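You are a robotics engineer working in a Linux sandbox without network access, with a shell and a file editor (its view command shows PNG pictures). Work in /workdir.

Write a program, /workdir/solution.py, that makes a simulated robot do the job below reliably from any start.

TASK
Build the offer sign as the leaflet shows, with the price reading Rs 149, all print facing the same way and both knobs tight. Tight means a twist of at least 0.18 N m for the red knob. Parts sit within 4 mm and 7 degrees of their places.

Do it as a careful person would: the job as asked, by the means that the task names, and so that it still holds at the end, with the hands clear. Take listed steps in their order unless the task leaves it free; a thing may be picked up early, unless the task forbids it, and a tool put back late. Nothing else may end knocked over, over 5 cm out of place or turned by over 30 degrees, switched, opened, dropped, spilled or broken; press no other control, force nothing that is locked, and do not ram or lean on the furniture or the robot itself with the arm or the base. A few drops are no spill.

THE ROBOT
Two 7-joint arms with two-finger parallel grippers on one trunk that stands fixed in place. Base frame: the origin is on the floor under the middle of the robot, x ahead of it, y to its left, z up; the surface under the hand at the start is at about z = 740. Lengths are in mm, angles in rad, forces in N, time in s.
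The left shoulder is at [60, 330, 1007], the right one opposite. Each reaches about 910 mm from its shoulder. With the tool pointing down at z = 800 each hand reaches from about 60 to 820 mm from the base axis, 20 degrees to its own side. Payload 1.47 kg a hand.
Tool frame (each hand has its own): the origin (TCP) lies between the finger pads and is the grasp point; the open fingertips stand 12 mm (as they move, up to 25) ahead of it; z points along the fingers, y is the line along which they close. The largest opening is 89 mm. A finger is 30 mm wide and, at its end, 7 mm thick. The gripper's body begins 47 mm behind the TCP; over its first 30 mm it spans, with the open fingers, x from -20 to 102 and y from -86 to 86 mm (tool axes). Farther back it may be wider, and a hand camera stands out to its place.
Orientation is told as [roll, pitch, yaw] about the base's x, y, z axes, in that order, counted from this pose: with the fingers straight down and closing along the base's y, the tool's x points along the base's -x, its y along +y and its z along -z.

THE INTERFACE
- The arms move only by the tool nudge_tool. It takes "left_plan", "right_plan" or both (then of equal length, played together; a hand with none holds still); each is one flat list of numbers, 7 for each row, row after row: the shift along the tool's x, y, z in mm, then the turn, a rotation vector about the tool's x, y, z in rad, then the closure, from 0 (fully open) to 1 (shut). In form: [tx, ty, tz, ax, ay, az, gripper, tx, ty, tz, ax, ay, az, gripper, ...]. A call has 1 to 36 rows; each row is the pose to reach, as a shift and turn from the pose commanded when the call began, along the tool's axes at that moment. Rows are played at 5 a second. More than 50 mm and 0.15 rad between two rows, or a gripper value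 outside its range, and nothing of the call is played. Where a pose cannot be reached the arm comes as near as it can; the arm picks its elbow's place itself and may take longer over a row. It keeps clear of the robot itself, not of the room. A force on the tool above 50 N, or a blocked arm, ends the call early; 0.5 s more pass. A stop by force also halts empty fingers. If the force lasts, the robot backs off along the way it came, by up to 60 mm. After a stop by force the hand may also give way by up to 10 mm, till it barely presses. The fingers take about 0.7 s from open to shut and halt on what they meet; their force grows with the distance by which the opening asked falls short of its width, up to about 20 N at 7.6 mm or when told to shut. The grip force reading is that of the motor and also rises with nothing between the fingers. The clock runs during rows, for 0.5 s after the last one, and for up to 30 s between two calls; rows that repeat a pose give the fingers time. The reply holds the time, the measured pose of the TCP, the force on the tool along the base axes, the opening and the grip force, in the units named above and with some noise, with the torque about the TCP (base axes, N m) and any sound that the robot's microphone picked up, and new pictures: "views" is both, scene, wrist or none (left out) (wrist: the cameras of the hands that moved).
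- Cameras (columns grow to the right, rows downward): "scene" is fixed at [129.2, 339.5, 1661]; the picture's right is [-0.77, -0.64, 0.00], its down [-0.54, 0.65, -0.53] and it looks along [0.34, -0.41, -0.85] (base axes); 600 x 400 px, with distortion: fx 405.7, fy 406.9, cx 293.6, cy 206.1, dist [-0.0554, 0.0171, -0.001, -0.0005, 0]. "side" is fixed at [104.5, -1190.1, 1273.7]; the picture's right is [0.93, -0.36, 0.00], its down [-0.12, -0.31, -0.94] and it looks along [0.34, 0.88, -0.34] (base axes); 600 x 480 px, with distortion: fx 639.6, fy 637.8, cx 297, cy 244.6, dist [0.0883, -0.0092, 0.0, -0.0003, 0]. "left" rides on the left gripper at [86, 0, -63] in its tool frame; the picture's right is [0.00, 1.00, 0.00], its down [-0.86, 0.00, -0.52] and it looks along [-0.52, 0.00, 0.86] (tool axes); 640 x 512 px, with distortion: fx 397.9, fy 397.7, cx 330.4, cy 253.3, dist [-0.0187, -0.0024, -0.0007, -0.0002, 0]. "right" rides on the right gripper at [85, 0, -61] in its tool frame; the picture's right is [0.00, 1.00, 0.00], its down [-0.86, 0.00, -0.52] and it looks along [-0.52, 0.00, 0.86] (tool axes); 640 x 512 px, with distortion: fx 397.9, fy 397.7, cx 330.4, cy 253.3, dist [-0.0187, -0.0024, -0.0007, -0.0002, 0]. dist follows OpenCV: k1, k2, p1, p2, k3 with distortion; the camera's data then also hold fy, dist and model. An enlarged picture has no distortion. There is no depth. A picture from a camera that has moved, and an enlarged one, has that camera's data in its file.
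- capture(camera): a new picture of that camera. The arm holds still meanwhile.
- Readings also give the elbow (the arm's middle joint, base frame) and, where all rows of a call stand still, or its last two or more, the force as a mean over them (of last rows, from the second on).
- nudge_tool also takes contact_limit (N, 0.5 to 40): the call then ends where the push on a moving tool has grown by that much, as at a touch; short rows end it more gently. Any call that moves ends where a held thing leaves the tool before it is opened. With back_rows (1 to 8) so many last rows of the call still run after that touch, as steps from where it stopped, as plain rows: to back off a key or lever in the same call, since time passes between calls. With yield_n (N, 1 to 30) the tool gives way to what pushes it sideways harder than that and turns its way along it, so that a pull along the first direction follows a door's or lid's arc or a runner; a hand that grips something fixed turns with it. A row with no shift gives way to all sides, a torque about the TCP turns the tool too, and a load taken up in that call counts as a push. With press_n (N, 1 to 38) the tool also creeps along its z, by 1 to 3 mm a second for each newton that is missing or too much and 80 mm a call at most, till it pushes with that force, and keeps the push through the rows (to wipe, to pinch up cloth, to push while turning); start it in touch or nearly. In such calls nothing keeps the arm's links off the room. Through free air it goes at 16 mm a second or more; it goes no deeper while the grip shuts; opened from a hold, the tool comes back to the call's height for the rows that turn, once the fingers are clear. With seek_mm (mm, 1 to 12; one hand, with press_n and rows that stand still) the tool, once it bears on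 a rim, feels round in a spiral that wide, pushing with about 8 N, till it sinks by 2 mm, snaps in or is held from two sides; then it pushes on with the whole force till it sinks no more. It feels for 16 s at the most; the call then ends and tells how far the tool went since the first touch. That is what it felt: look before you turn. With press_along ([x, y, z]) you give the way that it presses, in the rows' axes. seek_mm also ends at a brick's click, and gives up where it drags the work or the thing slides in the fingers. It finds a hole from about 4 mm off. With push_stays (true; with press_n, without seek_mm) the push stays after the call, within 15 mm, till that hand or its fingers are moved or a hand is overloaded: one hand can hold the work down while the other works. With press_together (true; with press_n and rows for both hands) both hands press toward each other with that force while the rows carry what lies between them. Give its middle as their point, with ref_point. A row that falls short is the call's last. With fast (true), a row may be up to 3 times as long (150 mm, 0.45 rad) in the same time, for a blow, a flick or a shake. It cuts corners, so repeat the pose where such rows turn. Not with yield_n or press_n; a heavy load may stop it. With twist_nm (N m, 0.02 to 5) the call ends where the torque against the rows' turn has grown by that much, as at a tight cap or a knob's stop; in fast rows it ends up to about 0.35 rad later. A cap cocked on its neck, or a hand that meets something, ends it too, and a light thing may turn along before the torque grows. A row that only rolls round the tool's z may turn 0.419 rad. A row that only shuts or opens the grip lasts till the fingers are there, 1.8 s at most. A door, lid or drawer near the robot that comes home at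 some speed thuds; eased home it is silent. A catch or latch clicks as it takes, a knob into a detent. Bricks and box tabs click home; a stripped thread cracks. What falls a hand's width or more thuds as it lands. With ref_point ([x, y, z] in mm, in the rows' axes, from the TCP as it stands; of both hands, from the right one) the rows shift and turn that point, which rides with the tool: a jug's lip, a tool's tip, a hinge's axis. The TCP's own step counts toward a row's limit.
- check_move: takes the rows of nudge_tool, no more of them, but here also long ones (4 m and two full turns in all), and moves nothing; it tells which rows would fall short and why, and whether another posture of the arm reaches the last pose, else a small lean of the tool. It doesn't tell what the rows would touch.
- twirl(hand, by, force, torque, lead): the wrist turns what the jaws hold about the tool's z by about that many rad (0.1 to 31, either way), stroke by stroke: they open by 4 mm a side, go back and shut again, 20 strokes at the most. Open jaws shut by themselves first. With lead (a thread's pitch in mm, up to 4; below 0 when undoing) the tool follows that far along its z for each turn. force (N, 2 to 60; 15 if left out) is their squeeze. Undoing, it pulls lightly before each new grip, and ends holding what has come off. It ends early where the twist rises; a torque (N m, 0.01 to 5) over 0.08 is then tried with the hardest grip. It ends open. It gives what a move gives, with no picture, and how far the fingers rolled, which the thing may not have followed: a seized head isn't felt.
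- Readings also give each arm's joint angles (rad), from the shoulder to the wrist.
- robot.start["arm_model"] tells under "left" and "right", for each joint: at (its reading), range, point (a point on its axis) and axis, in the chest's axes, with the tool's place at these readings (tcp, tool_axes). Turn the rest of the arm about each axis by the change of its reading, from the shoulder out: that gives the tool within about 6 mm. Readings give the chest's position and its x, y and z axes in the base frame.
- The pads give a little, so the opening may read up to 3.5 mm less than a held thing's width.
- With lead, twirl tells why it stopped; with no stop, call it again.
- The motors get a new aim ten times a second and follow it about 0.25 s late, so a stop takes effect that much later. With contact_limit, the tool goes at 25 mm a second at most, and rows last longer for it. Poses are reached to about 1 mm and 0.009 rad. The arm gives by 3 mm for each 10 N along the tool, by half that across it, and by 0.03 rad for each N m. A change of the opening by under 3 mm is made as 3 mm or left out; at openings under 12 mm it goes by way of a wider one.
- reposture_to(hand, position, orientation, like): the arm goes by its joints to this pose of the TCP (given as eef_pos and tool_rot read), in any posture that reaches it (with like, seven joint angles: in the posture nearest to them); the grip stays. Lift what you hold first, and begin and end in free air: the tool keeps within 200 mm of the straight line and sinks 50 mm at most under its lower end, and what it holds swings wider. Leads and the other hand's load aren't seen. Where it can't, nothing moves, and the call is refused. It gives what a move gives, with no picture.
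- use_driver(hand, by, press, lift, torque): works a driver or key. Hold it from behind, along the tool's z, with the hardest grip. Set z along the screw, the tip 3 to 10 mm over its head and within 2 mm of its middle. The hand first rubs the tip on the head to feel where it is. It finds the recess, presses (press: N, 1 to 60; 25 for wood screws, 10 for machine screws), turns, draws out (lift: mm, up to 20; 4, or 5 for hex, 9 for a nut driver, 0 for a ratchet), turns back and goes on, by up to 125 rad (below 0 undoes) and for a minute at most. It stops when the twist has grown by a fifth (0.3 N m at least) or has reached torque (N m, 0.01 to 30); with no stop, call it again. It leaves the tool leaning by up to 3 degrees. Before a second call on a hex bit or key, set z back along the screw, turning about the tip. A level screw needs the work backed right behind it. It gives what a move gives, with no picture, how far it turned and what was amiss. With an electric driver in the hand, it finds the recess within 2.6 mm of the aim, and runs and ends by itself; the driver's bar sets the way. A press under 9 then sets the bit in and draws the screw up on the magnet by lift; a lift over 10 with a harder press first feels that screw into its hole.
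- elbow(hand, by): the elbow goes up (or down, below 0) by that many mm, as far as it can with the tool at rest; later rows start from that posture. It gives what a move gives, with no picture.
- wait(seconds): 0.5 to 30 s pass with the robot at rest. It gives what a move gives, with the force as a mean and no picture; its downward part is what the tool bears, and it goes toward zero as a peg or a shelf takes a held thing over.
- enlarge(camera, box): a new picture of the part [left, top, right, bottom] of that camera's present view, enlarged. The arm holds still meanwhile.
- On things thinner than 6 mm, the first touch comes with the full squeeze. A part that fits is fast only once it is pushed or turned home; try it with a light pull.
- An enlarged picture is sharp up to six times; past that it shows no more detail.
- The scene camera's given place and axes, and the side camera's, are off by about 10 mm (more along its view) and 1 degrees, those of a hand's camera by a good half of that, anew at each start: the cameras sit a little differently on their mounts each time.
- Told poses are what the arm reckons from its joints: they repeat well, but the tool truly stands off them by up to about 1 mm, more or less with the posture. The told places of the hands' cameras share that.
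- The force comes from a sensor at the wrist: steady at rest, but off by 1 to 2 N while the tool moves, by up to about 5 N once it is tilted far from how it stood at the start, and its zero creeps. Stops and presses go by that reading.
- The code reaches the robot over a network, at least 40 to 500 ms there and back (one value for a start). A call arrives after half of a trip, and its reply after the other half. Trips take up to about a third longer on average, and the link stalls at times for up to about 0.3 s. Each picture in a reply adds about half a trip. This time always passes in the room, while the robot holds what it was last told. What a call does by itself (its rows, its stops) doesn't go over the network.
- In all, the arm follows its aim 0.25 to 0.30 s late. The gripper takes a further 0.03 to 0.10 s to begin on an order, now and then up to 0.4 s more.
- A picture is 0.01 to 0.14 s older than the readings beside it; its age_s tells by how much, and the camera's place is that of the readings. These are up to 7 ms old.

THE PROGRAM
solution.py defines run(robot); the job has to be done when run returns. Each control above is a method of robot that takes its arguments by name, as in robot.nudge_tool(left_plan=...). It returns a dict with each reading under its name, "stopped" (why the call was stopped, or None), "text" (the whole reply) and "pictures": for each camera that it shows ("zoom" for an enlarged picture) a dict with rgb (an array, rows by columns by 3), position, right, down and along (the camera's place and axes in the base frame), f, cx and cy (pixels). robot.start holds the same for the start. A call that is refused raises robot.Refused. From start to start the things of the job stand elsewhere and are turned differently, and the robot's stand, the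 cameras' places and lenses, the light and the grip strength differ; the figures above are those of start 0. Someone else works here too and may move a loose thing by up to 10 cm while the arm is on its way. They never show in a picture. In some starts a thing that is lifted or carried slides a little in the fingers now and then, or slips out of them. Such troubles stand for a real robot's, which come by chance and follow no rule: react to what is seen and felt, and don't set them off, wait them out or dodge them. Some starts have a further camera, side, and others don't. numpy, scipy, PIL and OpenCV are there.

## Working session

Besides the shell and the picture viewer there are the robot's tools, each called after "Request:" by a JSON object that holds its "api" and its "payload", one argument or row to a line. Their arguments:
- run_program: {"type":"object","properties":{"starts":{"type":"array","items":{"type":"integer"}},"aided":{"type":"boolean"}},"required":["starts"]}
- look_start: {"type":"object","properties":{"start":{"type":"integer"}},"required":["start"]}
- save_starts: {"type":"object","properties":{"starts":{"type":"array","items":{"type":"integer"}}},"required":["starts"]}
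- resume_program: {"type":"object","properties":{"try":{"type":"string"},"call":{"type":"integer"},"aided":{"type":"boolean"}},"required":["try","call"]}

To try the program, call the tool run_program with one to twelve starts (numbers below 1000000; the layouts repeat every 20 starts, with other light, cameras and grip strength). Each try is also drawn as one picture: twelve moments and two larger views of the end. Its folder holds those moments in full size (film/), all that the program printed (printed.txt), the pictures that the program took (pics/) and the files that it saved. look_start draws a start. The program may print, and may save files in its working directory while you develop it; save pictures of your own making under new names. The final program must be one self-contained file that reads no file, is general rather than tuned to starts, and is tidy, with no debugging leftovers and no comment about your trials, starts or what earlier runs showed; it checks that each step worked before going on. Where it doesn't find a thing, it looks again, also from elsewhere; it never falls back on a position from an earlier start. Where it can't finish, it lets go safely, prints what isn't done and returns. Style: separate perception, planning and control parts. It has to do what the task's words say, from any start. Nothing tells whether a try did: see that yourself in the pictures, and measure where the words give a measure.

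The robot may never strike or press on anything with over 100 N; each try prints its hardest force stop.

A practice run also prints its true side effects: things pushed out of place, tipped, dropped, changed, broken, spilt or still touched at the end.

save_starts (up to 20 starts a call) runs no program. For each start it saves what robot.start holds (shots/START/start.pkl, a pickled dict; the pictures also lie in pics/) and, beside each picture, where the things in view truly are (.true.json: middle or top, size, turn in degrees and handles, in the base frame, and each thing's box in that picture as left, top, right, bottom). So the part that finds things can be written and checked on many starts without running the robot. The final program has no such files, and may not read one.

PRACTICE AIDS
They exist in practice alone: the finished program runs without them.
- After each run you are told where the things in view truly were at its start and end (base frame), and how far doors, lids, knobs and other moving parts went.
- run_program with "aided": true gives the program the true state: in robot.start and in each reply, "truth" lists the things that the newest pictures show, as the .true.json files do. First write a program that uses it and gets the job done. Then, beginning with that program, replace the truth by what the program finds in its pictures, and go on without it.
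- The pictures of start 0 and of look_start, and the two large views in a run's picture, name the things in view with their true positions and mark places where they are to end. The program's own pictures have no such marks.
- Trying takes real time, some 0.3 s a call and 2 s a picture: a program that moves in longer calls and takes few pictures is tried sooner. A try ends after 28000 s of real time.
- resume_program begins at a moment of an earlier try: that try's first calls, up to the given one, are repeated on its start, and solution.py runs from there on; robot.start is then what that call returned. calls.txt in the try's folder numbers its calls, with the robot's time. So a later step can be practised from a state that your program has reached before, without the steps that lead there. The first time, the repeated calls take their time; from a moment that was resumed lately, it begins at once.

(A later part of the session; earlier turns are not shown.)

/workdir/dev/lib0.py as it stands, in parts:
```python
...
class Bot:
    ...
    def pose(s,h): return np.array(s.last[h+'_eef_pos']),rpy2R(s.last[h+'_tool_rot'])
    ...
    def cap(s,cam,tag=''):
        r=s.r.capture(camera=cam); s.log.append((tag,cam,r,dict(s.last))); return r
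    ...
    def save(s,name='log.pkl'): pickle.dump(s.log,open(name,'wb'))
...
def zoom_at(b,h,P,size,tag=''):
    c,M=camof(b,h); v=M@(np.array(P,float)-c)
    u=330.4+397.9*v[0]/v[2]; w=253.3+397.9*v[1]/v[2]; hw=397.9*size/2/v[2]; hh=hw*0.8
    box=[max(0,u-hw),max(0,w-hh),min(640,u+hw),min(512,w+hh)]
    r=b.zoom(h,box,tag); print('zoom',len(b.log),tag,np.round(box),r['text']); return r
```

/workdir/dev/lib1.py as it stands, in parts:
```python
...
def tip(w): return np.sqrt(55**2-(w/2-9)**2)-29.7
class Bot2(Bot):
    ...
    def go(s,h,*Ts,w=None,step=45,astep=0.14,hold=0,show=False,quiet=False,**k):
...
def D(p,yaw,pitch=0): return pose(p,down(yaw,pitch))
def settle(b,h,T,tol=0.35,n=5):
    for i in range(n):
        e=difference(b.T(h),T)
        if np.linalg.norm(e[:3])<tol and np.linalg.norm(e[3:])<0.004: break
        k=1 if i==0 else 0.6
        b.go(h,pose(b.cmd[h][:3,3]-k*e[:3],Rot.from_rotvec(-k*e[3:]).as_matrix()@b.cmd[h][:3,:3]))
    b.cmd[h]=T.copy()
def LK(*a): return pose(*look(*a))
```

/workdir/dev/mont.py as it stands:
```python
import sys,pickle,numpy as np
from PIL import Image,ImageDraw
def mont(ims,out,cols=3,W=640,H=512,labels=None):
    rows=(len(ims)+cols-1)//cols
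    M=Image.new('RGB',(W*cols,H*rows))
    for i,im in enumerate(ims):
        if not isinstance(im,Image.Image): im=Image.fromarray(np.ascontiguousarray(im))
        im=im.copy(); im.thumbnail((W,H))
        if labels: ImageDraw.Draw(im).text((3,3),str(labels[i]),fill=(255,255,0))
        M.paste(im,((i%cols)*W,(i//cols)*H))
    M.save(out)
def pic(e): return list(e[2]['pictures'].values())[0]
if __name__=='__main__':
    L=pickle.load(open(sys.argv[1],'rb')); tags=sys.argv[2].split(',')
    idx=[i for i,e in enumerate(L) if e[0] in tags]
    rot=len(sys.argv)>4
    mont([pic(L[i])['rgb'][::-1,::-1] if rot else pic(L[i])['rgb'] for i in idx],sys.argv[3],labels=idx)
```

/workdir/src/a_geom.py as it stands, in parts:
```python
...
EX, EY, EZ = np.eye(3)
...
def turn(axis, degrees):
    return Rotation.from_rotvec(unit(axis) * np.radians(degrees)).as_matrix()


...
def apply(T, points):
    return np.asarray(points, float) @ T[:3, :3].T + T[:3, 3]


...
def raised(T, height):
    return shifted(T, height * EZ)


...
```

```bash
cd /workdir; cat dev/fit0.py; cat /tmp/tab.py; python3 /tmp/tab.py
```

```text
import sys; sys.path.insert(0,'/workdir/src')
from a_geom import *
import pickle
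from scipy.optimize import least_squares
class View:
    def __init__(s,pic,hand,tool=None):
        img=pic['rgb']; s.f=pic['f']; s.c=np.array([pic['cx'],pic['cy']])
        if 'dist' in pic:
            K=np.array([[pic['f'],0,pic['cx']],[0,pic['fy'],pic['cy']],[0,0,1]]); K2=K.copy(); K2[1,1]=pic['f']
            img=cv2.undistort(img,K,np.array(pic['dist']),None,K2)
        s.rgb=img; s.img=cv2.GaussianBlur(img.astype(np.float32),(0,0),0.8)
        U,_,V=np.linalg.svd(np.c_[pic['right'],pic['down'],pic['along']])
        s.told=pose(pic['position'],U@V); s.hand=hand; s.tool=tool
    def proj(s,X,T):
        q=apply(inverse(T),X); return s.c+s.f*q[:,:2]/q[:,2:]
def visible(shape,eye):
    E=shape.edges; P,D,N1,N2,rad=E[:,:3],E[:,3:6],E[:,6:9],E[:,9:12],E[:,12]
    v=unit(P-eye); f1=(N1*v).sum(1)<-0.02; f2=(N2*v).sum(1)<-0.02
    m=unit(np.cross(D,v)); m*=np.sign((m*(N1+N2)).sum(1))[:,None]
    m=np.where((f1^f2)[:,None],m,unit(N1+N2))
    X=P+np.abs(rad)[:,None]*m
    ok=np.where(rad<0,f1^f2,f1|f2)
    ok&=~hidden(X+(0.3+0.5*np.maximum(rad,0)[:,None])*m-0.3*v,eye,shape.boxes,0.1)
    return X,ok
def match(view,u,n,R,glob=False):
    s=np.arange(-R-1,R+2); t=np.c_[-n[:,1],n[:,0]]
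    prof=0
    for k in (-2,0,2):
        g=(u[:,None]+k*t[:,None]+s[None,:,None]*n[:,None]).astype(np.float32)
        prof=prof+cv2.remap(view.img,g[...,0],g[...,1],cv2.INTER_LINEAR,borderMode=cv2.BORDER_REPLICATE)/3
    G=np.linalg.norm(prof[:,2:]-prof[:,:-2],axis=2)/(prof[:,1:-1].mean(2)+30)
    s=s[1:-1]
    pk=np.zeros_like(G,bool); pk[:,1:-1]=(G[:,1:-1]>=G[:,2:])&(G[:,1:-1]>G[:,:-2])
    S=pk*(G**2/(G**2+0.1**2))
    if glob:
        w=max(1.,R/12); Sb=cv2.GaussianBlur(S.astype(np.float32),(int(6*w)|1,1),w)
        gx=np.linspace(-R*.7,R*.7,25); sh=np.stack(np.meshgrid(gx,gx),-1).reshape(-1,2)
        idx=np.clip(np.round(n@sh.T).astype(int)+R,0,2*R); best=sh[np.take_along_axis(Sb,idx,1).sum(0).argmax()]
        sc=S*np.exp(-0.5*((s-(n@best)[:,None])/(2*w))**2)
    else: sc=S*np.exp(-0.5*(s/(0.5*R))**2)
    i=np.clip(sc.argmax(1),1,len(s)-2); r=np.arange(len(u))
    a,b,c=G[r,i-1],G[r,i],G[r,i+1]
    off=s[i]+np.clip(0.5*(a-c)/np.minimum(a-2*b+c,-1e-6),-.5,.5)
    return off,sc[r,i]
def overlay(view,T_cam,items,scale=1):
    im=view.rgb.copy()
    im=(255*(im/255.)**0.7).astype(np.uint8)
    for shape,T in items:
        X,ok=visible(shape,apply(inverse(T),T_cam[:3,3]))
        u=view.proj(apply(T,X[ok]),T_cam)
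        for p in u:
            if 0<=p[0]<im.shape[1]-1 and 0<=p[1]<im.shape[0]-1: im[int(round(p[1])),int(round(p[0]))]=(0,255,255)
    return im
import a_geom
_counts=None; _ci=0
def _edge(self,a,b,normal,other=None,radius=0.0,dark=0):
    global _ci
    a,b=np.asarray(a,float),np.asarray(b,float)
    count=max(1,int(round(np.linalg.norm(b-a))))
    if _counts is not None:
        if _ci<len(_counts): count=_counts[_ci]
        else: _counts.append(count)
        _ci+=1
    pts=a+(np.arange(count)[:,None]+0.5)/count*(b-a)
    rest=np.r_[unit(b-a),normal,normal if other is None else other,radius,dark]
    self.edges=np.vstack([self.edges,np.c_[pts,np.tile(rest,(count,1))]])
a_geom.Shape.edge=_edge
def build(f,D,counts):
    global _counts,_ci
    _counts=counts; _ci=0; s=f(D); _counts=None; return s
def bundle(V,B,D,free,reaches,M,J=None,sig=(0.3,0.0007),usebody=None,dsig=3.,glob=False):
    """B list of [f,T]; M dict hand->4x4"""
    nb,nv=len(B),len(V); hands=sorted(M); 
    if J is None: J=[np.zeros(6) for v in V]
    oM=6*nb; oJ=oM+6*len(hands); oD=oJ+6*nv; N=oD+len(free)
    for reach in reaches:
        H=np.zeros((N,N)); g=np.zeros(N); stats=[]
        SH=[];DS=[]
        for f,T in B:
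            c=[]; s=build(f,D,c); SH.append(s); ds={}
            for k in free:
                s2=build(f,{**D,k:D[k]+0.01},c)
                if np.abs(s2.edges-s.edges).max()>1e-9: ds[k]=s2
            DS.append(ds)
        for iv,v in enumerate(V):
            C=v.told@M[v.hand]@stepped(np.eye(4),J[iv]); Ci=inverse(C); rs=[]
            for ib,(f,T) in enumerate(B):
                if usebody and not usebody(iv,ib): continue
                s=SH[ib]; eye=apply(inverse(T),C[:3,3]); X,ok=visible(s,eye); W=apply(T,X)
                for jb,(f2,T2) in enumerate(B):
                    if jb!=ib: ok&=~hidden(apply(inverse(T2),W),apply(inverse(T2),C[:3,3]),SH[jb].boxes,-1)
                q=apply(Ci,W); u=v.c+v.f*q[:,:2]/q[:,2:]
                h,w=v.img.shape[:2]; ok&=(q[:,2]>30)&(u[:,0]>5)&(u[:,0]<w-5)&(u[:,1]>5)&(u[:,1]<h-5)
                if ok.sum()<10: continue
                q=q[ok];u=u[ok]; Rc=Ci[:3,:3]@T[:3,:3]; d=s.edges[ok,3:6]@Rc.T
                t=d[:,:2]*q[:,2:]-q[:,:2]*d[:,2:]; t=unit(t); n=np.c_[t[:,1],-t[:,0]]
                ppm=v.f/np.median(q[:,2]); R=int(max(3,min(100,reach*ppm)))
                off,sc=match(v,u,n,R,glob)
                G=v.f/q[:,2:]*np.c_[n,-(n*q[:,:2]).sum(1)/q[:,2]]
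                Gw=G@C[:3,:3].T; A=np.zeros((len(u),N))
                A[:,6*ib:6*ib+6]=np.c_[Gw,np.cross(W[ok]-T[:3,3],Gw)]
                Jc=-np.c_[G,np.cross(q,G)]; ih=hands.index(v.hand)
                A[:,oM+6*ih:oM+6*ih+6]=Jc; A[:,oJ+6*iv:oJ+6*iv+6]=Jc
                for k,s2 in DS[ib].items():
                    X2,_=visible(s2,eye); dX=((X2-X)[ok]/0.01); dX[np.abs(dX).max(1)>3]=0
                    A[:,oD+free.index(k)]=((dX@Rc.T)*G).sum(1)
                sg=max(0.6,R/(1 if glob else 4)); wt=sc/(1+(off/sg)**2)**2/sg**2*0.2
                H+=A.T@(A*wt[:,None]); g+=A.T@(wt*off); rs+=list(off[sc>0.3])
            stats.append(np.median(np.abs(rs)) if rs else -1)
            P=1/np.repeat(sig,3)**2; sl=slice(oJ+6*iv,oJ+6*iv+6); H[sl,sl]+=np.diag(P); g[sl]-=P*J[iv]
        for ih,h in enumerate(hands):
            P=1/np.repeat([6,0.012],3)**2; sl=slice(oM+6*ih,oM+6*ih+6); H[sl,sl]+=np.diag(P); g[sl]-=P*difference(M[h],np.eye(4))
        for ib in range(nb): sl=slice(6*ib,6*ib+6); H[sl,sl]+=np.diag(1/np.repeat([3,0.03],3)**2)
        H[oD:,oD:]+=np.eye(len(free))/dsig**2
        x=np.linalg.solve(H,g)
        for ib in range(nb): B[ib][1]=stepped(B[ib][1],x[6*ib:6*ib+6])
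        for ih,h in enumerate(hands): M[h]=M[h]@stepped(np.eye(4),x[oM+6*ih:oM+6*ih+6])
        for iv in range(nv): J[iv]=J[iv]+x[oJ+6*iv:oJ+6*iv+6]
        for i,k in enumerate(free): D[k]+=x[oD+i]
    print('res',np.round(stats,2)); print({h:np.round(difference(M[h],np.eye(4)),4) for h in M}); print({k:round(float(D[k]),2) for k in free})
    for f,T in B: print(f.__name__,np.round(T[:3,3],2),np.round(Rotation.from_matrix(T[:3,:3]).as_euler('xyz',degrees=True),2))
    return J
import json,pickle
for s in range(20):
    d=pickle.load(open(f'shots/{s}/start.pkl','rb'))
    print('---',s,list(d['pictures']),d['left_eef_pos'],d['left_tool_rot'],d['right_eef_pos'],d['right_tool_rot'],d['chest position'])
    T={}
    for c in d['pictures']:
        for t in json.load(open(f'shots/{s}/pics/000_{c}.true.json'))['things']:
            T[(t['name'],tuple(t['centre']))]=t
    print('; '.join(f"{t['name'].replace(' price block','').replace('sign ','')} {[int(v) for v in t['centre']]} y{t['yaw']:.0f} t{t['tilt']}" for t in T.values()))
--- 0 ['scene', 'right', 'left', 'side'] [377.8, 103.8, 1086.2] [-0.002, 0.0, 0.002] [439.2, -352.6, 1000.9] [0.0, -0.002, 0.002] [-0.2, -0.3, 1006.9]
foot [439, -47, 757] y-147 t0; post [369, 179, 824] y-88 t0; post [439, 182, 824] y-88 t0; red price rail [536, 315, 761] y-170 t2; rupee [426, -318, 781] y-89 t0; one [499, -242, 781] y-89 t0; four [502, -386, 781] y-89 t0; nine [424, -243, 781] y-89 t0; black top rail [436, 252, 768] y2 t0; offer poster [573, -313, 781] y-89 t2; red knob [368, -276, 754] y91 t0; red knob [369, -356, 754] y91 t0; seven [427, -390, 781] y-89 t0; five [501, -314, 781] y-89 t0; price block tray [466, -314, 752] y-89 t0; frame tray [435, 257, 754] y-88 t0
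--- 1 ['scene', 'right', 'left', 'side'] [430.4, 169.8, 1021.3] [0.0, 0.002, 0.002] [406.8, -275.8, 1089.9] [0.0, 0.0, 0.0] [-0.0, -0.1, 1006.8]
foot [686, -22, 757] y-130 t0; post [567, 193, 824] y-91 t0; post [637, 193, 824] y-91 t0; red price rail [659, 341, 763] y13 t0; rupee [628, -305, 781] y-91 t0; one [704, -231, 781] y-91 t0; four [702, -375, 781] y-91 t0; nine [629, -230, 781] y-91 t0; black top rail [637, 263, 768] y-1 t0; offer poster [775, -304, 781] y-91 t2; red knob [572, -261, 754] y89 t0; red knob [570, -341, 754] y89 t0; frame tray [637, 268, 754] y-91 t0; seven [627, -377, 781] y-91 t0; five [703, -303, 781] y-91 t0; price block tray [668, -303, 752] y-91 t0
--- 2 ['scene', 'right', 'left', 'side'] [423.8, 184.0, 1006.1] [0.0, 0.0, -0.002] [399.9, -233.0, 1053.5] [-0.002, 0.0, 0.0] [-0.0, -0.1, 1006.9]
foot [587, 49, 757] y-87 t0; post [500, 297, 824] y-93 t0; post [570, 294, 824] y-93 t0; red price rail [462, 291, 759] y-94 t3; rupee [502, -212, 781] y-93 t0; one [581, -141, 781] y-93 t0; four [596, -313, 779] y177 t0; nine [506, -137, 781] y-93 t0; black top rail [689, 245, 764] y-88 t6; offer poster [651, -217, 781] y-93 t2; red knob [448, -166, 754] y87 t0; red knob [443, -246, 754] y87 t0; seven [498, -284, 781] y-93 t0; five [577, -213, 781] y-93 t0; price block tray [542, -211, 752] y-93 t0; frame tray [574, 369, 754] y-93 t0
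--- 3 ['scene', 'right', 'left', 'side'] [481.1, 101.8, 1083.9] [-0.002, -0.002, 0.004] [406.1, -220.5, 1085.9] [0.0, 0.0, 0.002] [-0.1, 0.1, 1007.0]
foot [552, -61, 757] y-13 t0; post [414, 249, 824] y-110 t0; post [480, 225, 824] y-110 t0; red price rail [528, 356, 763] y-20 t0; rupee [475, -268, 781] y-90 t0; one [550, -193, 781] y-90 t0; four [550, -337, 781] y-90 t0; nine [475, -193, 781] y-90 t0; black top rail [482, 273, 768] y164 t0; offer poster [622, -265, 781] y-90 t2; red knob [418, -225, 754] y90 t0; red knob [418, -305, 754] y90 t0; seven [475, -340, 781] y-90 t0; five [550, -265, 781] y-90 t0; price block tray [515, -265, 752] y-90 t0; frame tray [506, 295, 754] y-110 t0
--- 4 ['scene', 'right', 'left', 'side'] [417.3, 201.2, 1047.8] [0.0, 0.002, 0.002] [408.1, -218.2, 1026.0] [0.0, 0.002, -0.002] [0.1, 0.1, 1007.0]
foot [610, -8, 757] y174 t0; post [508, 265, 824] y-91 t0; post [578, 264, 824] y-91 t0; red price rail [543, 396, 763] y176 t0; rupee [517, -221, 781] y-86 t0; one [587, -142, 781] y-86 t0; four [596, -286, 781] y-86 t0; nine [512, -147, 781] y-86 t0; black top rail [553, 469, 753] y-5 t0; offer poster [664, -209, 781] y-86 t2; red knob [458, -182, 754] y94 t0; red knob [463, -262, 754] y94 t0; seven [522, -293, 781] y-86 t0; five [592, -214, 781] y-86 t0; price block tray [557, -216, 752] y-86 t0; frame tray [579, 338, 754] y-91 t0
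--- 5 ['scene', 'right', 'left', 'side'] [457.2, 70.6, 1004.8] [0.0, 0.0, 0.002] [393.5, -243.3, 1066.2] [0.0, 0.0, 0.0] [0.2, -0.1, 1006.9]
foot [416, -34, 757] y86 t0; post [363, 196, 824] y-103 t0; post [431, 181, 824] y-103 t0; red price rail [508, 295, 763] y168 t0; rupee [451, -309, 781] y-96 t0; one [534, -243, 781] y-96 t0; four [495, -484, 750] y158 t90; nine [459, -235, 781] y-96 t0; black top rail [447, 249, 768] y-13 t0; offer poster [599, -323, 781] y-96 t2; red knob [399, -260, 754] y84 t0; red knob [390, -339, 754] y84 t0; seven [443, -381, 781] y-96 t0; frame tray [448, 254, 754] y-103 t0; five [526, -315, 781] y-96 t0; price block tray [491, -311, 752] y-96 t0
--- 6 ['scene', 'right', 'left', 'side'] [447.8, 117.6, 1021.5] [0.0, 0.0, 0.002] [420.3, -193.8, 1061.5] [0.0, -0.002, 0.0] [0.1, 0.3, 1006.9]
foot [674, -15, 757] y175 t0; post [605, 220, 824] y-92 t0; post [675, 217, 824] y-92 t0; red price rail [660, 383, 762] y-171 t1; rupee [614, -256, 781] y-96 t0; one [696, -188, 781] y-96 t0; four [746, -425, 750] y141 t90; nine [622, -181, 781] y-96 t0; black top rail [523, 189, 758] y104 t34; offer poster [761, -267, 781] y-96 t2; red knob [562, -207, 754] y84 t0; red knob [554, -287, 754] y84 t0; seven [607, -327, 781] y-96 t0; five [689, -260, 781] y-96 t0; frame tray [678, 292, 754] y-92 t0; price block tray [654, -257, 752] y-96 t0
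--- 7 ['scene', 'right', 'left', 'side'] [445.9, 124.0, 994.8] [0.0, 0.0, 0.002] [577.2, -276.7, 1009.9] [0.0, 0.0, 0.002] [0.0, -0.0, 1006.9]
foot [593, -29, 757] y-13 t0; post [478, 223, 824] y-94 t0; post [548, 219, 824] y-94 t0; red price rail [550, 414, 754] y176 t37; rupee [536, -265, 781] y-100 t0; one [623, -204, 781] y-100 t0; four [598, -346, 781] y-100 t0; nine [549, -191, 781] y-100 t0; black top rail [553, 288, 768] y-4 t0; offer poster [682, -288, 781] y-100 t2; red knob [488, -213, 754] y80 t0; red knob [474, -292, 754] y80 t0; five [611, -275, 781] y-100 t0; seven [524, -336, 781] y-100 t0; price block tray [576, -269, 752] y-100 t0; frame tray [553, 293, 754] y-94 t0
--- 8 ['scene', 'right', 'left', 'side'] [437.9, 148.6, 985.5] [0.0, 0.0, 0.002] [412.0, -210.4, 1090.0] [0.0, 0.0, 0.002] [-0.2, -0.1, 1007.1]
foot [533, 43, 757] y-17 t0; post [445, 270, 824] y-90 t0; post [515, 270, 824] y-90 t0; red price rail [451, 425, 763] y-155 t2; rupee [477, -211, 781] y-87 t0; one [549, -133, 781] y-87 t0; four [612, -335, 773] y-18 t0; nine [474, -137, 781] y-87 t0; black top rail [515, 340, 768] y0 t0; offer poster [624, -202, 781] y-87 t2; red knob [418, -171, 754] y93 t0; red knob [422, -251, 754] y93 t0; frame tray [515, 345, 754] y-90 t0; seven [480, -283, 781] y-87 t0; five [552, -205, 781] y-87 t0; price block tray [517, -207, 752] y-87 t0
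--- 9 ['scene', 'right', 'left', 'side'] [390.4, 30.0, 1089.9] [0.0, 0.0, 0.0] [452.4, -389.7, 1028.3] [0.0, 0.0, -0.002] [-0.0, -0.0, 1007.0]
foot [486, -98, 757] y155 t0; post [462, 115, 824] y-79 t0; post [531, 129, 824] y-79 t0; red price rail [518, 257, 763] y7 t0; rupee [470, -369, 781] y-94 t0; one [551, -300, 781] y-94 t0; four [539, -443, 781] y-94 t0; nine [476, -294, 781] y-94 t0; black top rail [517, 198, 768] y11 t0; offer poster [617, -377, 781] y-94 t2; red knob [416, -321, 754] y86 t0; red knob [410, -401, 754] y86 t0; seven [464, -440, 781] y-94 t0; five [545, -371, 781] y-94 t0; price block tray [510, -369, 752] y-94 t0; frame tray [516, 203, 754] y-79 t0
--- 10 ['scene', 'right', 'left', 'side'] [389.2, 43.0, 1090.4] [0.0, 0.0, 0.0] [439.8, -360.8, 996.8] [0.0, 0.0, 0.0] [0.1, 0.1, 1007.1]
foot [509, -53, 757] y33 t0; post [386, 163, 824] y-90 t0; post [456, 162, 824] y-90 t0; red price rail [443, 344, 761] y-3 t9; rupee [443, -311, 781] y-91 t0; one [520, -238, 781] y-91 t0; four [552, -473, 750] y-163 t90; nine [445, -236, 781] y-91 t0; black top rail [427, 258, 768] y179 t0; offer poster [590, -311, 781] y-91 t2; red knob [387, -267, 754] y89 t0; red knob [385, -347, 754] y89 t0; seven [442, -383, 781] y-91 t0; five [518, -310, 781] y-91 t0; price block tray [483, -309, 752] y-91 t0; frame tray [457, 237, 754] y-90 t0
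--- 11 ['scene', 'right', 'left', 'side'] [405.9, 223.5, 1051.1] [0.0, 0.0, 0.002] [450.6, -105.3, 1034.1] [0.0, 0.0, 0.002] [0.1, -0.1, 1007.0]
foot [532, 83, 757] y-16 t0; post [426, 347, 824] y-106 t0; post [493, 328, 824] y-106 t0; red price rail [583, 475, 763] y-178 t10; rupee [491, -157, 781] y-97 t0; one [575, -92, 781] y-97 t0; four [557, -234, 781] y-97 t0; nine [501, -82, 781] y-97 t0; black top rail [512, 395, 768] y-16 t0; offer poster [638, -172, 781] y-97 t2; red knob [440, -107, 754] y83 t0; red knob [430, -186, 754] y83 t0; seven [482, -228, 781] y-97 t0; five [566, -163, 781] y-97 t0; price block tray [531, -159, 752] y-97 t0; frame tray [513, 400, 754] y-106 t0
--- 12 ['scene', 'right', 'left', 'side'] [388.3, 51.8, 1090.0] [0.0, 0.0, 0.0] [267.3, -672.6, 1061.9] [0.004, 0.0, 0.002] [0.1, 0.3, 1006.9]
foot [576, -115, 757] y166 t0; post [504, 113, 824] y-89 t0; post [574, 114, 824] y-89 t0; red price rail [513, 283, 762] y-14 t11; rupee [546, -389, 781] y-103 t0; one [636, -333, 781] y-103 t0; four [604, -473, 781] y-103 t0; nine [563, -316, 781] y-103 t0; black top rail [654, 100, 764] y-98 t3; offer poster [690, -419, 781] y-103 t2; red knob [501, -335, 754] y77 t0; red knob [483, -412, 754] y77 t0; frame tray [572, 189, 754] y-89 t0; seven [530, -459, 781] y-103 t0
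--- 13 ['scene', 'right', 'left', 'side'] [388.4, 47.9, 1089.7] [0.0, 0.0, 0.0] [400.7, -231.0, 1040.3] [0.0, 0.0, 0.0] [-0.3, -0.1, 1006.9]
foot [494, -35, 757] y-120 t0; post [445, 178, 824] y-95 t0; post [514, 173, 824] y-95 t0; red price rail [568, 304, 763] y2 t0; rupee [489, -303, 781] y-91 t0; one [566, -230, 781] y-91 t0; four [628, -437, 773] y172 t0; nine [491, -228, 781] y-91 t0; black top rail [616, 223, 767] y-177 t2; offer poster [636, -303, 781] y-91 t2; red knob [433, -259, 754] y89 t0; red knob [432, -339, 754] y89 t0; seven [488, -375, 781] y-91 t0; five [564, -302, 781] y-91 t0; price block tray [529, -301, 752] y-91 t0; frame tray [521, 247, 754] y-95 t0
--- 14 ['scene', 'right', 'left', 'side'] [428.6, 175.5, 1014.8] [0.002, 0.0, 0.0] [401.3, -231.2, 1088.8] [0.002, 0.0, -0.001] [-0.0, -0.0, 1007.1]
foot [654, 37, 757] y-92 t0; post [545, 220, 824] y-90 t0; post [615, 220, 824] y-90 t0; red price rail [609, 418, 758] y149 t8; rupee [572, -271, 781] y-95 t0; one [654, -203, 781] y-95 t0; four [640, -347, 781] y-95 t0; nine [579, -196, 781] y-95 t0; black top rail [700, 291, 767] y-165 t2; offer poster [719, -282, 781] y-95 t2; red knob [520, -222, 754] y85 t0; red knob [512, -302, 754] y85 t0; frame tray [615, 295, 754] y-90 t0; seven [565, -342, 781] y-95 t0; five [647, -275, 781] y-95 t0; price block tray [612, -272, 752] y-95 t0
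--- 15 ['scene', 'right', 'left', 'side'] [417.2, 200.1, 1031.2] [0.0, 0.0, 0.002] [434.3, -160.3, 1051.8] [0.002, -0.002, 0.002] [-0.2, -0.2, 1007.1]
foot [589, 67, 757] y3 t0; post [553, 300, 824] y-101 t0; post [621, 287, 824] y-101 t0; red price rail [648, 425, 763] y-11 t0; rupee [593, -227, 781] y-99 t0; one [680, -165, 781] y-99 t0; four [696, -314, 766] y-99 t60; nine [606, -153, 781] y-99 t0; black top rail [635, 356, 768] y-11 t0; offer poster [741, -248, 781] y-99 t3; red knob [544, -175, 754] y81 t0; red knob [531, -254, 754] y81 t0; seven [581, -298, 781] y-99 t0; five [668, -236, 781] y-99 t0; price block tray [633, -230, 752] y-99 t0; frame tray [635, 361, 754] y-101 t0
--- 16 ['scene', 'right', 'left', 'side'] [432.7, 163.7, 1047.3] [0.0, 0.0, 0.0] [438.5, -221.0, 1029.0] [0.0, 0.002, 0.0] [-0.1, 0.1, 1007.0]
foot [618, -9, 757] y-31 t0; post [562, 225, 824] y-95 t0; post [632, 219, 824] y-95 t0; red price rail [678, 375, 763] y166 t0; rupee [574, -261, 781] y-93 t0; one [652, -189, 781] y-93 t0; four [666, -413, 750] y-3 t90; nine [577, -186, 781] y-93 t0; black top rail [638, 289, 768] y-5 t0; offer poster [721, -265, 781] y-93 t2; red knob [519, -215, 754] y87 t0; red knob [515, -295, 754] y87 t0; seven [570, -333, 781] y-93 t0; five [649, -261, 781] y-93 t0; price block tray [614, -260, 752] y-93 t0; frame tray [638, 294, 754] y-95 t0
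--- 17 ['scene', 'right', 'left', 'side'] [414.2, 206.0, 1027.2] [0.0, 0.0, 0.002] [434.7, -159.8, 1006.8] [-0.003, 0.0, 0.002] [0.1, 0.1, 1007.0]
foot [559, 75, 757] y171 t0; post [494, 304, 824] y-113 t0; post [558, 277, 824] y-113 t0; red price rail [613, 406, 763] y-23 t0; rupee [510, -202, 781] y-92 t0; one [588, -130, 781] y-92 t0; four [653, -367, 750] y25 t90; nine [513, -127, 781] y-92 t0; black top rail [579, 352, 768] y162 t0; offer poster [657, -205, 781] y-92 t2; red knob [455, -157, 754] y88 t0; red knob [452, -237, 754] y88 t0; seven [507, -274, 781] y-92 t0; five [585, -202, 781] y-92 t0; price block tray [550, -201, 752] y-92 t0; frame tray [587, 346, 754] y-113 t0
--- 18 ['scene', 'right', 'left', 'side'] [443.3, 131.0, 1026.5] [0.0, 0.002, 0.0] [469.7, -267.3, 992.3] [-0.002, -0.002, 0.0] [0.0, 0.1, 1007.1]
foot [616, -44, 757] y-47 t0; post [550, 161, 824] y-83 t0; post [620, 170, 824] y-83 t0; red price rail [538, 308, 763] y174 t0; rupee [570, -303, 781] y-91 t0; one [646, -229, 781] y-91 t0; four [682, -385, 779] y121 t0; nine [571, -228, 781] y-91 t0; black top rail [611, 239, 768] y7 t0; offer poster [717, -302, 781] y-91 t2; red knob [513, -259, 754] y89 t0; red knob [512, -339, 754] y89 t0; seven [568, -375, 781] y-91 t0; five [645, -301, 781] y-91 t0; price block tray [610, -300, 752] y-91 t0; frame tray [610, 244, 754] y-83 t0
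--- 19 ['scene', 'right', 'left', 'side'] [444.6, 130.0, 984.1] [0.0, 0.0, 0.002] [422.8, -188.7, 1051.6] [0.0, -0.002, 0.0] [-0.0, -0.0, 1007.0]
foot [611, 22, 757] y8 t0; post [474, 273, 824] y-93 t0; post [543, 269, 824] y-93 t0; red price rail [552, 409, 763] y-3 t0; rupee [505, -226, 781] y-93 t0; one [584, -155, 781] y-93 t0; four [605, -313, 780] y159 t4; nine [509, -151, 781] y-93 t0; black top rail [548, 339, 768] y-3 t0; offer poster [652, -230, 781] y-93 t2; red knob [450, -180, 754] y87 t0; red knob [446, -260, 754] y87 t0; seven [501, -298, 781] y-93 t0; five [580, -227, 781] y-93 t0; price block tray [545, -225, 752] y-93 t0; frame tray [548, 344, 754] y-93 t0
```

View /workdir/start0/pics/000_scene.png

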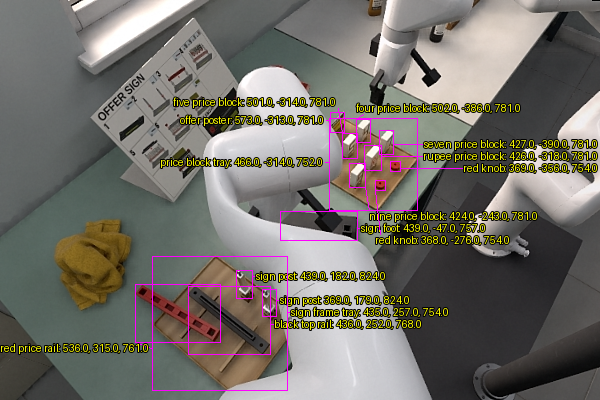

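```bash
cd /workdir; tail -15 runs/008_start0/calls.txt; cat runs/008_start0/printed.txt | tail -20; python3 -c "
import pickle
d=pickle.load(open('shots/0/start.pkl','rb'))
print(d.keys()); print(d['arm_model']); print(d['text'][:1500])
print({k:v for k,v in d['pictures']['left'].items() if k!='rgb'})
"; head -c 1500 shots/0/pics/000_scene.true.json
```

```text
97 151.4 s nudge_tool
98 152.3 s nudge_tool
99 153.4 s nudge_tool
100 155.2 s nudge_tool
101 157.3 s nudge_tool
102 157.5 s capture
103 162.8 s nudge_tool
104 163.7 s nudge_tool
105 164.6 s nudge_tool
106 165.8 s nudge_tool
107 166.7 s nudge_tool
108 167.7 s nudge_tool
109 167.9 s capture
110 169.9 s nudge_tool
111 170.1 s enlarge
r [ 332.3   80.2 1013.1] e [  34.5 -206.1   18.6] [ 0.285  0.11  -0.342] F [0.0, 0.5, -0.2] M [-0.07, 0.0, -0.01] w 40.0 0.0 q7 -0.934 t 169.9/2.6 ['right hand out of reach, approached as far as the arm can: row 6 (row 6: the arm would meet the other arm; short by 43.0 mm and 0.087 rad)']
zoom 3 a [225.  16. 396. 153.] 3.72 times; it has an f, cx and cy of its own
Traceback (most recent call last):
  File "solution.py", line 17, in run
    zoom_at(b,'right',apply(F,[100,0,165]),70,'a'); zoom_at(b,'right',apply(F,[-100,0,165]),70,'a');b.cap('right','a')
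                                                    ~~~~~~~^^^^^^^^^^^^^^^^^^^^^^^^^^^^^^^^^^^^^^^^
  File "/workdir/dev/lib0.py", line 51, in zoom_at
    r=b.zoom(h,box,tag); print('zoom',len(b.log),tag,np.round(box),r['text']); return r
  File "/workdir/dev/lib0.py", line 36, in zoom
    r=s.r.enlarge(camera=cam,box=[int(v) for v in box]); s.log.append((tag,cam,r,dict(s.last))); return r
Refused: 773 is not a number from 0 to 640
dict_keys(['stopped', 'text', 'clock', 'left_eef_pos', 'left_tool_rot', 'left_wrist_force', 'left_wrist_torque', 'left_gripper_width', 'left_gripper_force', 'left_joint angles', 'left_elbow', 'right_eef_pos', 'right_tool_rot', 'right_wrist_force', 'right_wrist_torque', 'right_gripper_width', 'right_gripper_force', 'right_joint angles', 'right_elbow', 'chest position', 'chest axes', 'pictures', 'arm_model'])
{'left': {'at': [0.76061, -0.30107, -0.11903, 2.00486, -0.03508, 1.43466, -2.48901], 'range': [[-3.05433, 3.05433], [-2.02458, 2.05949], [-3.05433, 3.05433], [-0.05236, 3.15905], [-3.05433, 3.05433], [-1.65806, 3.10669], [-3.05433, 3.05433]], 'point': [[60.0, 330.0, 0.0], [60.0, 330.0, 0.0], [-2.9, 389.9, 279.8], [37.4, 360.1, 295.3], [317.2, 150.1, 325.9], [317.2, 150.1, 325.9], [377.7, 103.9, 229.0]], 'axis': [[0.0, 0.0, -1.0], [0.6893, 0.7245, 0.0], [0.2148, -0.2044, -0.955], [0.6023, 0.7975, -0.0352], [-0.7879, 0.601, 0.1346], [0.6064, 0.7951, -0.0004], [-0.0007, 0.0011, 1.0]], 'slides': [False, False, False, False, False, False, False], 'tcp': [377.8, 103.8, 79.2], 'tool_axes': [[-1.0, -0.001, -0.0007], [-0.001, 1.0, -0.0011], [0.0007, -0.0011, -1.0]]}, 'right': {'at': [1.20044, -0.70913, -0.99309, 2.23297, -0.58957, 1.38282, -2.67891], 'range': [[-3.05433, 3.05433], [-2.02458, 2.05949], [-3.05433, 3.05433], [-0.05236, 3.15905], [-3.05433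, 3.05433], [-1.65806, 3.10669], [-3.05433, 3.05433]], 'point': [[60.0, -330.0, 0.0], [60.0, -330.0, 0.0], [-9.1, -507.9, 222.4], [39.8, -503.5, 241.0], [370.9, -386.3, 240.6], [370.9, -386.3, 240.6], [439.0, -352.4, 143.7]], 'axis': [[0.0, 0.0, 1.0], [-0.9322, 0.3619, 0.0], [-0.2357, -0.6071, 0.7589], [-0.2791, 0.7903, 0.5455], [0.8791, 0.4389, -0.1861], [-0.4468, 0.8946, -0.0009], [0.0011, -0.0004, -1.0]], 'slides': [False, False, False, False, False, False, False], 'tcp': [439.1, -352.5, -6.1], 'tool_axes': [[-1.0, -0.0005, -0.0011], [-0.0005, 1.0, -0.0004], [0.0011, -0.0004, -1.0]]}}
clock: 0.0
left_eef_pos: [377.8, 103.8, 1086.2]
left_tool_rot: [-0.002, 0.0, 0.002]
left_wrist_force: [0.0, 0.0, 0.0]
left_wrist_torque: [0.0, 0.0, 0.0]
left_gripper_width: 88.7
left_gripper_force: 0.0
left_joint angles: [0.761, -0.3, -0.119, 2.005, -0.035, 1.435, -2.489]
left_elbow: [37.0, 360.1, 1302.0]
right_eef_pos: [439.2, -352.6, 1000.9]
right_tool_rot: [0.0, -0.002, 0.002]
right_wrist_force: [0.0, 0.0, 0.0]
right_wrist_torque: [0.0, 0.0, 0.0]
right_gripper_width: 88.7
right_gripper_force: 0.0
right_joint angles: [1.201, -0.709, -0.993, 2.232, -0.59, 1.382, -2.679]
right_elbow: [40.1, -503.1, 1248.2]
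chest position: [-0.2, -0.3, 1006.9]
chest axes: [[1.0, 0.0004, 0.0], [-0.0004, 1.0, 0.0], [0.0, 0.0, 1.0]]
{'position': array([ 292.9,  102.9, 1149.7]), 'right': array([-3.0e-04,  1.0e+00, -2.3e-03]), 'down': array([0.856 , 0.0013, 0.5169]), 'along': array([ 0.5169, -0.0018, -0.856 ]), 'f': 397.9, 'cx': 330.4, 'cy': 253.3, 'fy': 397.7, 'dist': array([-0.0187, -0.0024, -0.0007, -0.0002,  0.    ]), 'model': 'radial', 'age_s': 0.014}
{"time_s": 0.0, "things": [{"name": "sign foot", "centre": [439.0, -47.0, 757.0], "size": [250.0, 100.0, 34.0], "yaw": -147.0, "tilt": 0, "foot_top_z": [740.0, 774.0], "box": [280, 211, 357, 240]}, {"name": "sign post", "centre": [369.0, 179.0, 824.0], "size": [21.0, 21.0, 156.0], "yaw": -88.0, "tilt": 0, "foot_top_z": [746.0, 902.0], "box": [262, 289, 276, 316]}, {"name": "sign post", "centre": [439.0, 182.0, 824.0], "size": [21.0, 21.0, 156.0], "yaw": -88.0, "tilt": 0, "foot_top_z": [746.0, 902.0], "box": [236, 270, 252, 298]}, {"name": "red price rail", "centre": [536.0, 315.0, 761.0], "size": [226.0, 26.0, 16.0], "yaw": -170.0, "tilt": 2, "foot_top_z": [749.0, 774.0], "box": [135, 284, 220, 342]}, {"name": "rupee price block", "centre": [426.0, -318.0, 781.0], "size": [44.0, 20.0, 66.0], "yaw": -89.0, "tilt": 0, "foot_top_z": [748.0, 814.0], "box": [364, 145, 381, 170]}, {"name": "one price block", "centre": [499.0, -242.0, 781.0], "size": [30.0, 20.0, 66.0], "yaw": -89.0, "tilt": 0, "foot_top_z": [748.0, 814.0]}, {"name": "four price block", "centre": [502.0, -386.0, 781.0], "size": [38.0, 20.0, 66.0], "yaw": -89.0, "tilt": 0, "foot_top_z": [748.0, 814.0], "box": [356, 119, 370, 142]}, {"name": "nine price block", "centre": [424.0, -243.0, 781.0], "size": [39.0, 20.0, 66.0], "yaw": -89.0, "tilt": 0, "foot_top_z": [748.0, 814.0], "box": [349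, 163, 365, 187]}, {"name": "black top rail", "centre": [436.0, 252.0, 768.0], "size": [226.0, 26.0, 26.0], "yaw": 2.0, "tilt": 0, "f
```

```bash
cd /workdir; python3 - <<'E'
import re
s=open('dev/lib0.py').read()
s=s.replace("box=[max(0,u-hw),max(0,w-hh),min(640,u+hw),min(512,w+hh)]","u=np.clip(u,hw,640-hw); w=np.clip(w,hh,512-hh); box=[max(0,u-hw),max(0,w-hh),min(640,u+hw),min(512,w+hh)]")
open('dev/lib0.py','w').write(s)
E
cat > solution.py <<'E'
import os,sys
sys.path.insert(0,'/workdir/dev')
from lib1 import *
np.set_printoptions(suppress=True)
def run(robot):
    b=Bot2(robot)
    h='left'
    F=pose([440.07,-48.28,740.16],turn(EZ,-147.13))
    G=D([0,0,12+tip(10)],180)
    P=F@pose([0,0,147])@G
    b.cap(h,'a')
    b.go(h,raised(P,-2),contact_limit=5,step=4); b.cap(h,'a')
    b.go(h,w=30,hold=2); b.go(h,raised(P,100)); b.cap(h,'a')
    b.go(h,D([400,300,1050],120))
    h='right'
    K=pose([367.3,-276.45,745.7],turn(EZ,-90)); G=D([0,0,7+tip(27)],0)
    b.go(h,raised(K@G,250),w=45); b.go(h,raised(K@G,20)); settle(b,h,raised(K@G,20)); b.go(h,K@G,contact_limit=5)
    b.go(h,w=0,hold=2); b.go(h,raised(K@G,220),hold=2); b.cap(h,'a')
    F=pose([439.2,-47.6,739.8],turn(EZ,-147.1))
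    P=F@pose([100,0,168])@G
    b.go(h,raised(P,40),raised(P,4),hold=1); settle(b,h,raised(P,4)); b.cap(h,'a')
    b.go('left',LK(apply(F,[100,0,168]),-30+360-70,15,330))
    zoom_at(b,'left',apply(F,[100,0,170]),90,'a');b.cap('left','a')
    b.go(h,hold=1)
    b.save()
E
```

```text
(no output)
```

Request:
{"api": "resume_program", "payload": {
  "try": "008_start0",
  "call": 108
}}

```text
start 0: the program ran to its end; ended at 204 s after 29 calls; force stops 0; side effects: sign knob is still touched; picture: runs/009_start0/film.png
truly, at the start (base frame, mm): sign foot middle [439.0, -47.0, 757.0], turned -147.0 degrees; sign post middle [369.0, 179.0, 824.0], turned -88.0 degrees; sign post middle [439.0, 182.0, 824.0], turned -88.0 degrees; red price rail middle [536.0, 315.0, 761.0], turned -170.0 degrees; rupee price block middle [426.0, -318.0, 781.0], turned -89.0 degrees; one price block middle [499.0, -242.0, 781.0], turned -89.0 degrees; four price block middle [502.0, -386.0, 781.0], turned -89.0 degrees; nine price block middle [424.0, -243.0, 781.0], turned -89.0 degrees; black top rail middle [436.0, 252.0, 768.0], turned 2.0 degrees; offer poster middle [573.0, -313.0, 781.0], turned -89.0 degrees; red knob middle [368.0, -276.0, 754.0], turned 91.0 degrees; red knob middle [369.0, -356.0, 754.0], turned 91.0 degrees; seven price block middle [427.0, -390.0, 781.0], turned -89.0 degrees; five price block middle [501.0, -314.0, 781.0], turned -89.0 degrees; price block tray middle [466.0, -314.0, 752.0], turned -89.0 degrees; sign frame tray middle [435.0, 257.0, 754.0], turned -88.0 degrees
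truly, at the end (base frame, mm): sign foot middle [439.0, -47.0, 757.0], turned -147.0 degrees; sign post middle [355.0, -101.0, 830.0], turned -57.0 degrees; sign post middle [522.0, 8.0, 830.0], turned -57.0 degrees; red price rail middle [439.0, -47.0, 815.0], turned -147.0 degrees; rupee price block middle [490.0, -15.0, 846.0], turned -147.0 degrees; one price block middle [456.0, -37.0, 846.0], turned -147.0 degrees; four price block middle [423.0, -58.0, 846.0], turned -147.0 degrees; nine price block middle [388.0, -80.0, 846.0], turned -147.0 degrees; black top rail middle [439.0, -48.0, 911.0], turned -147.0 degrees; offer poster middle [572.0, -313.0, 781.0], turned -89.0 degrees; red knob middle [356.0, -102.0, 921.0], turned 33.0 degrees; red knob middle [369.0, -356.0, 754.0], turned 91.0 degrees; five price block middle [500.0, -314.0, 781.0], turned -89.0 degrees; sign frame tray middle [436.0, 256.0, 754.0], turned -87.0 degrees; price block tray middle [465.0, -314.0, 752.0], turned -89.0 degrees; seven price block middle [426.0, -390.0, 781.0], turned -89.0 degrees
45.2 0.1 q7 -0.967 t 177.5/1.2 
r [ 367.3 -276.4  797.8] e [-0.3  0.4  0.2] [-0.     0.004  0.004] F [-0.1, 0.1, 0.0] M [-0.02, -0.01, 0.01] w 45.2 0.1 q7 -0.986 t 179.6/1.4 
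r [ 367.6 -276.9  797.6] e [-0.2  0.9  0.5] [-0.    -0.001  0.003] F [-0.1, 0.4, -0.5] M [-0.05, 0.01, 0.01] w 45.2 0.1 q7 -0.974 t 180.5/0.7 
r [ 367.5 -277.2  797.5] e [-0.   0.3  0.4] [-0.    -0.003  0.002] F [0.0, 0.1, -0.1] M [-0.02, 0.01, 0.0] w 45.2 0.0 q7 -0.979 t 181.5/0.6 
r [ 367.4 -276.9  797.4] e [0.1 0.  0.5] [-0.    -0.005  0.001] F [0.1, 0.2, -0.3] M [-0.03, 0.02, 0.0] w 45.2 0.1 q7 -0.979 t 182.4/0.6 
r [ 367.3 -276.6  797.4] e [0.8 0.1 0.3] [ 0.    -0.002  0.001] F [0.0, 0.2, 0.1] M [-0.02, 0.0, 0.0] w 45.2 0.0 q7 -0.988 t 183.4/0.6 
r [ 366.8 -276.6  797.4] e [ 0.5  0.3 -0.1] [ 0.002 -0.001  0.001] F [0.1, 0.0, -0.2] M [0.0, 0.03, 0.0] w 45.2 0.1 q7 -0.984 t 184.3/0.6 
r [ 367.3 -276.4  777.8] e [-0.5  0.1 -0.2] [ 0.002  0.002 -0.   ] F [0.1, -0.1, -0.1] M [0.02, 0.0, 0.0] w 45.2 0.1 q7 -1.042 t 185.9/1.0 
r [ 367.3 -276.4  777.8] e [-0.7  0.1 -0.4] [ 0.     0.002 -0.   ] F [0.1, 0.0, 0.0] M [0.0, 0.03, 0.0] w 26.9 20.0 q7 -1.042 t 187.6/2.7 
r [ 367.3 -276.4  997.8] e [-0.1 -0.2  0.1] [ 0.002  0.002 -0.   ] F [0.2, 0.0, -0.1] M [-0.01, 0.03, 0.0] w 26.9 19.9 q7 -0.948 t 189.7/3.0 
r [ 355.2 -101.9  943.9] e [ 0.3 -0.3  0.2] [ 0.001 -0.002  0.001] F [0.1, 0.3, 0.2] M [-0.05, 0.03, 0.0] w 26.9 19.8 q7 0.19 t 192.8/3.9 
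r [ 355.  -101.6  943.7] e [ 0.5 -0.4 -0.9] [-0.004  0.003 -0.004] F [0.3, 0.2, 0.2] M [-0.03, 0.05, 0.0] w 26.9 19.8 q7 0.195 t 193.7/1.2 
r [ 354.8 -101.6  944.4] e [-0.1  0.4 -0.3] [-0.001 -0.     0.001] F [0.0, -0.1, -0.3] M [0.01, 0.01, 0.01] w 26.9 19.8 q7 0.192 t 194.6/1.5 
r [ 355.1 -102.   944.3] e [ 0.5 -0.2 -0.2] [-0.    -0.001  0.003] F [0.2, 0.0, -0.1] M [-0.01, 0.04, 0.0] w 26.9 19.9 q7 0.188 t 195.6/1.2 
r [ 354.9 -101.8  944.2] e [ 0.6 -0.3 -0.1] [-0.001 -0.004 -0.004] F [0.1, 0.1, -0.1] M [-0.02, 0.02, 0.01] w 26.9 20.2 q7 0.197 t 196.5/1.2 
r [ 354.8 -101.7  944.1] e [ 0.4  0.  -0.1] [ 0.     0.002 -0.001] F [0.0, -0.2, -0.2] M [0.04, -0.01, -0.01] w 26.9 20.1 q7 0.187 t 197.4/1.6 
l [ 392.4  108.7 1008. ] e [ 0.3  1.1 -1.1] [-0.005  0.01   0.001] F [-0.8, -0.1, 0.2] M [0.05, -0.09, 0.08] w 29.9 0.1 q7 1.187 t 202.1/5.4 
zoom 6 a [277. 212. 385. 299.] 5.87 times; it has an f, cx and cy of its own
r [ 355.2 -101.9  943.9] e [-0.   0.   0.1] [ 0.001  0.003 -0.002] F [0.0, 0.2, -0.2] M [-0.03, 0.01, 0.0] w 26.9 19.8 q7 0.19 t 203.8/1.5
```

```bash
cd /workdir; head -8 runs/009_start0/printed.txt; cat runs/009_start0/calls.txt | tail -32 | tr '\n' ';'; python3 dev/mont.py runs/009_start0/log.pkl a /tmp/m.png r; python3 -c "
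from PIL import Image
im=Image.open('/tmp/m.png'); print(im.size); im.resize((im.width*3//4,im.height*3//4)).save('/tmp/m.png')"
```

```text
l [440.1 -48.3 922.3] e [ 0.2 -0.2 12.7] [ 0.004 -0.003 -0.005] F [-0.5, -0.1, 1.2] M [0.11, -0.17, 0.01] w 9.5 19.7 q7 -1.731 t 169.9/3.3 ["stopped in row 6 (left hand): the force on the tool changed by as much as was asked; the commanded pose now lies on the row's line, as far along as the tool got"]
l [440.3 -48.5 935. ] e [ 0.   0.2 -0.2] [-0.005  0.005 -0.   ] F [-0.1, -0.3, 0.0] M [0.06, -0.02, 0.01] w 29.9 0.0 q7 -1.74 t 171.8/2.1 
l [ 440.1  -48.3 1024.3] e [ 0.1  1.  -0.8] [-0.007  0.006  0.004] F [-0.2, 0.0, -0.3] M [0.0, -0.04, 0.0] w 29.9 0.2 q7 -1.749 t 172.9/0.7 
l [ 400.  300. 1050.] e [ 0.   1.  -1.5] [-0.006  0.01   0.004] F [-0.3, 0.2, -0.2] M [-0.02, -0.07, 0.01] w 29.9 0.2 q7 -0.951 t 176.2/1.9 
r [ 367.3 -276.4 1027.8] e [0.2 0.1 0.1] [0.002 0.004 0.004] F [0.0, 0.2, 0.1] M [-0.03, 0.0, -0.01] w 45.2 0.1 q7 -0.967 t 177.5/1.2 
r [ 367.3 -276.4  797.8] e [-0.3  0.4  0.2] [-0.     0.004  0.004] F [-0.1, 0.1, 0.0] M [-0.02, -0.01, 0.01] w 45.2 0.1 q7 -0.986 t 179.6/1.4 
r [ 367.6 -276.9  797.6] e [-0.2  0.9  0.5] [-0.    -0.001  0.003] F [-0.1, 0.4, -0.5] M [-0.05, 0.01, 0.01] w 45.2 0.1 q7 -0.974 t 180.5/0.7 
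r [ 367.5 -277.2  797.5] e [-0.   0.3  0.4] [-0.    -0.003  0.002] F [0.0, 0.1, -0.1] M [-0.02, 0.01, 0.0] w 45.2 0.0 q7 -0.979 t 181.5/0.6 
106 165.8 s nudge_tool;107 166.7 s nudge_tool;108 167.7 s nudge_tool;109 167.9 s capture;110 169.9 s nudge_tool;111 170.2 s capture;112 171.8 s nudge_tool;113 172.9 s nudge_tool;114 173.1 s capture;115 176.2 s nudge_tool;116 177.5 s nudge_tool;117 179.6 s nudge_tool;118 180.5 s nudge_tool;119 181.5 s nudge_tool;120 182.4 s nudge_tool;121 183.4 s nudge_tool;122 184.3 s nudge_tool;123 185.9 s nudge_tool;124 187.6 s nudge_tool;125 189.7 s nudge_tool;126 189.9 s capture;127 192.8 s nudge_tool;128 193.7 s nudge_tool;129 194.6 s nudge_tool;130 195.6 s nudge_tool;131 196.5 s nudge_tool;132 197.4 s nudge_tool;133 197.6 s capture;134 202.1 s nudge_tool;135 202.2 s enlarge;136 202.5 s capture;137 203.8 s nudge_tool;(1920, 1536)
```

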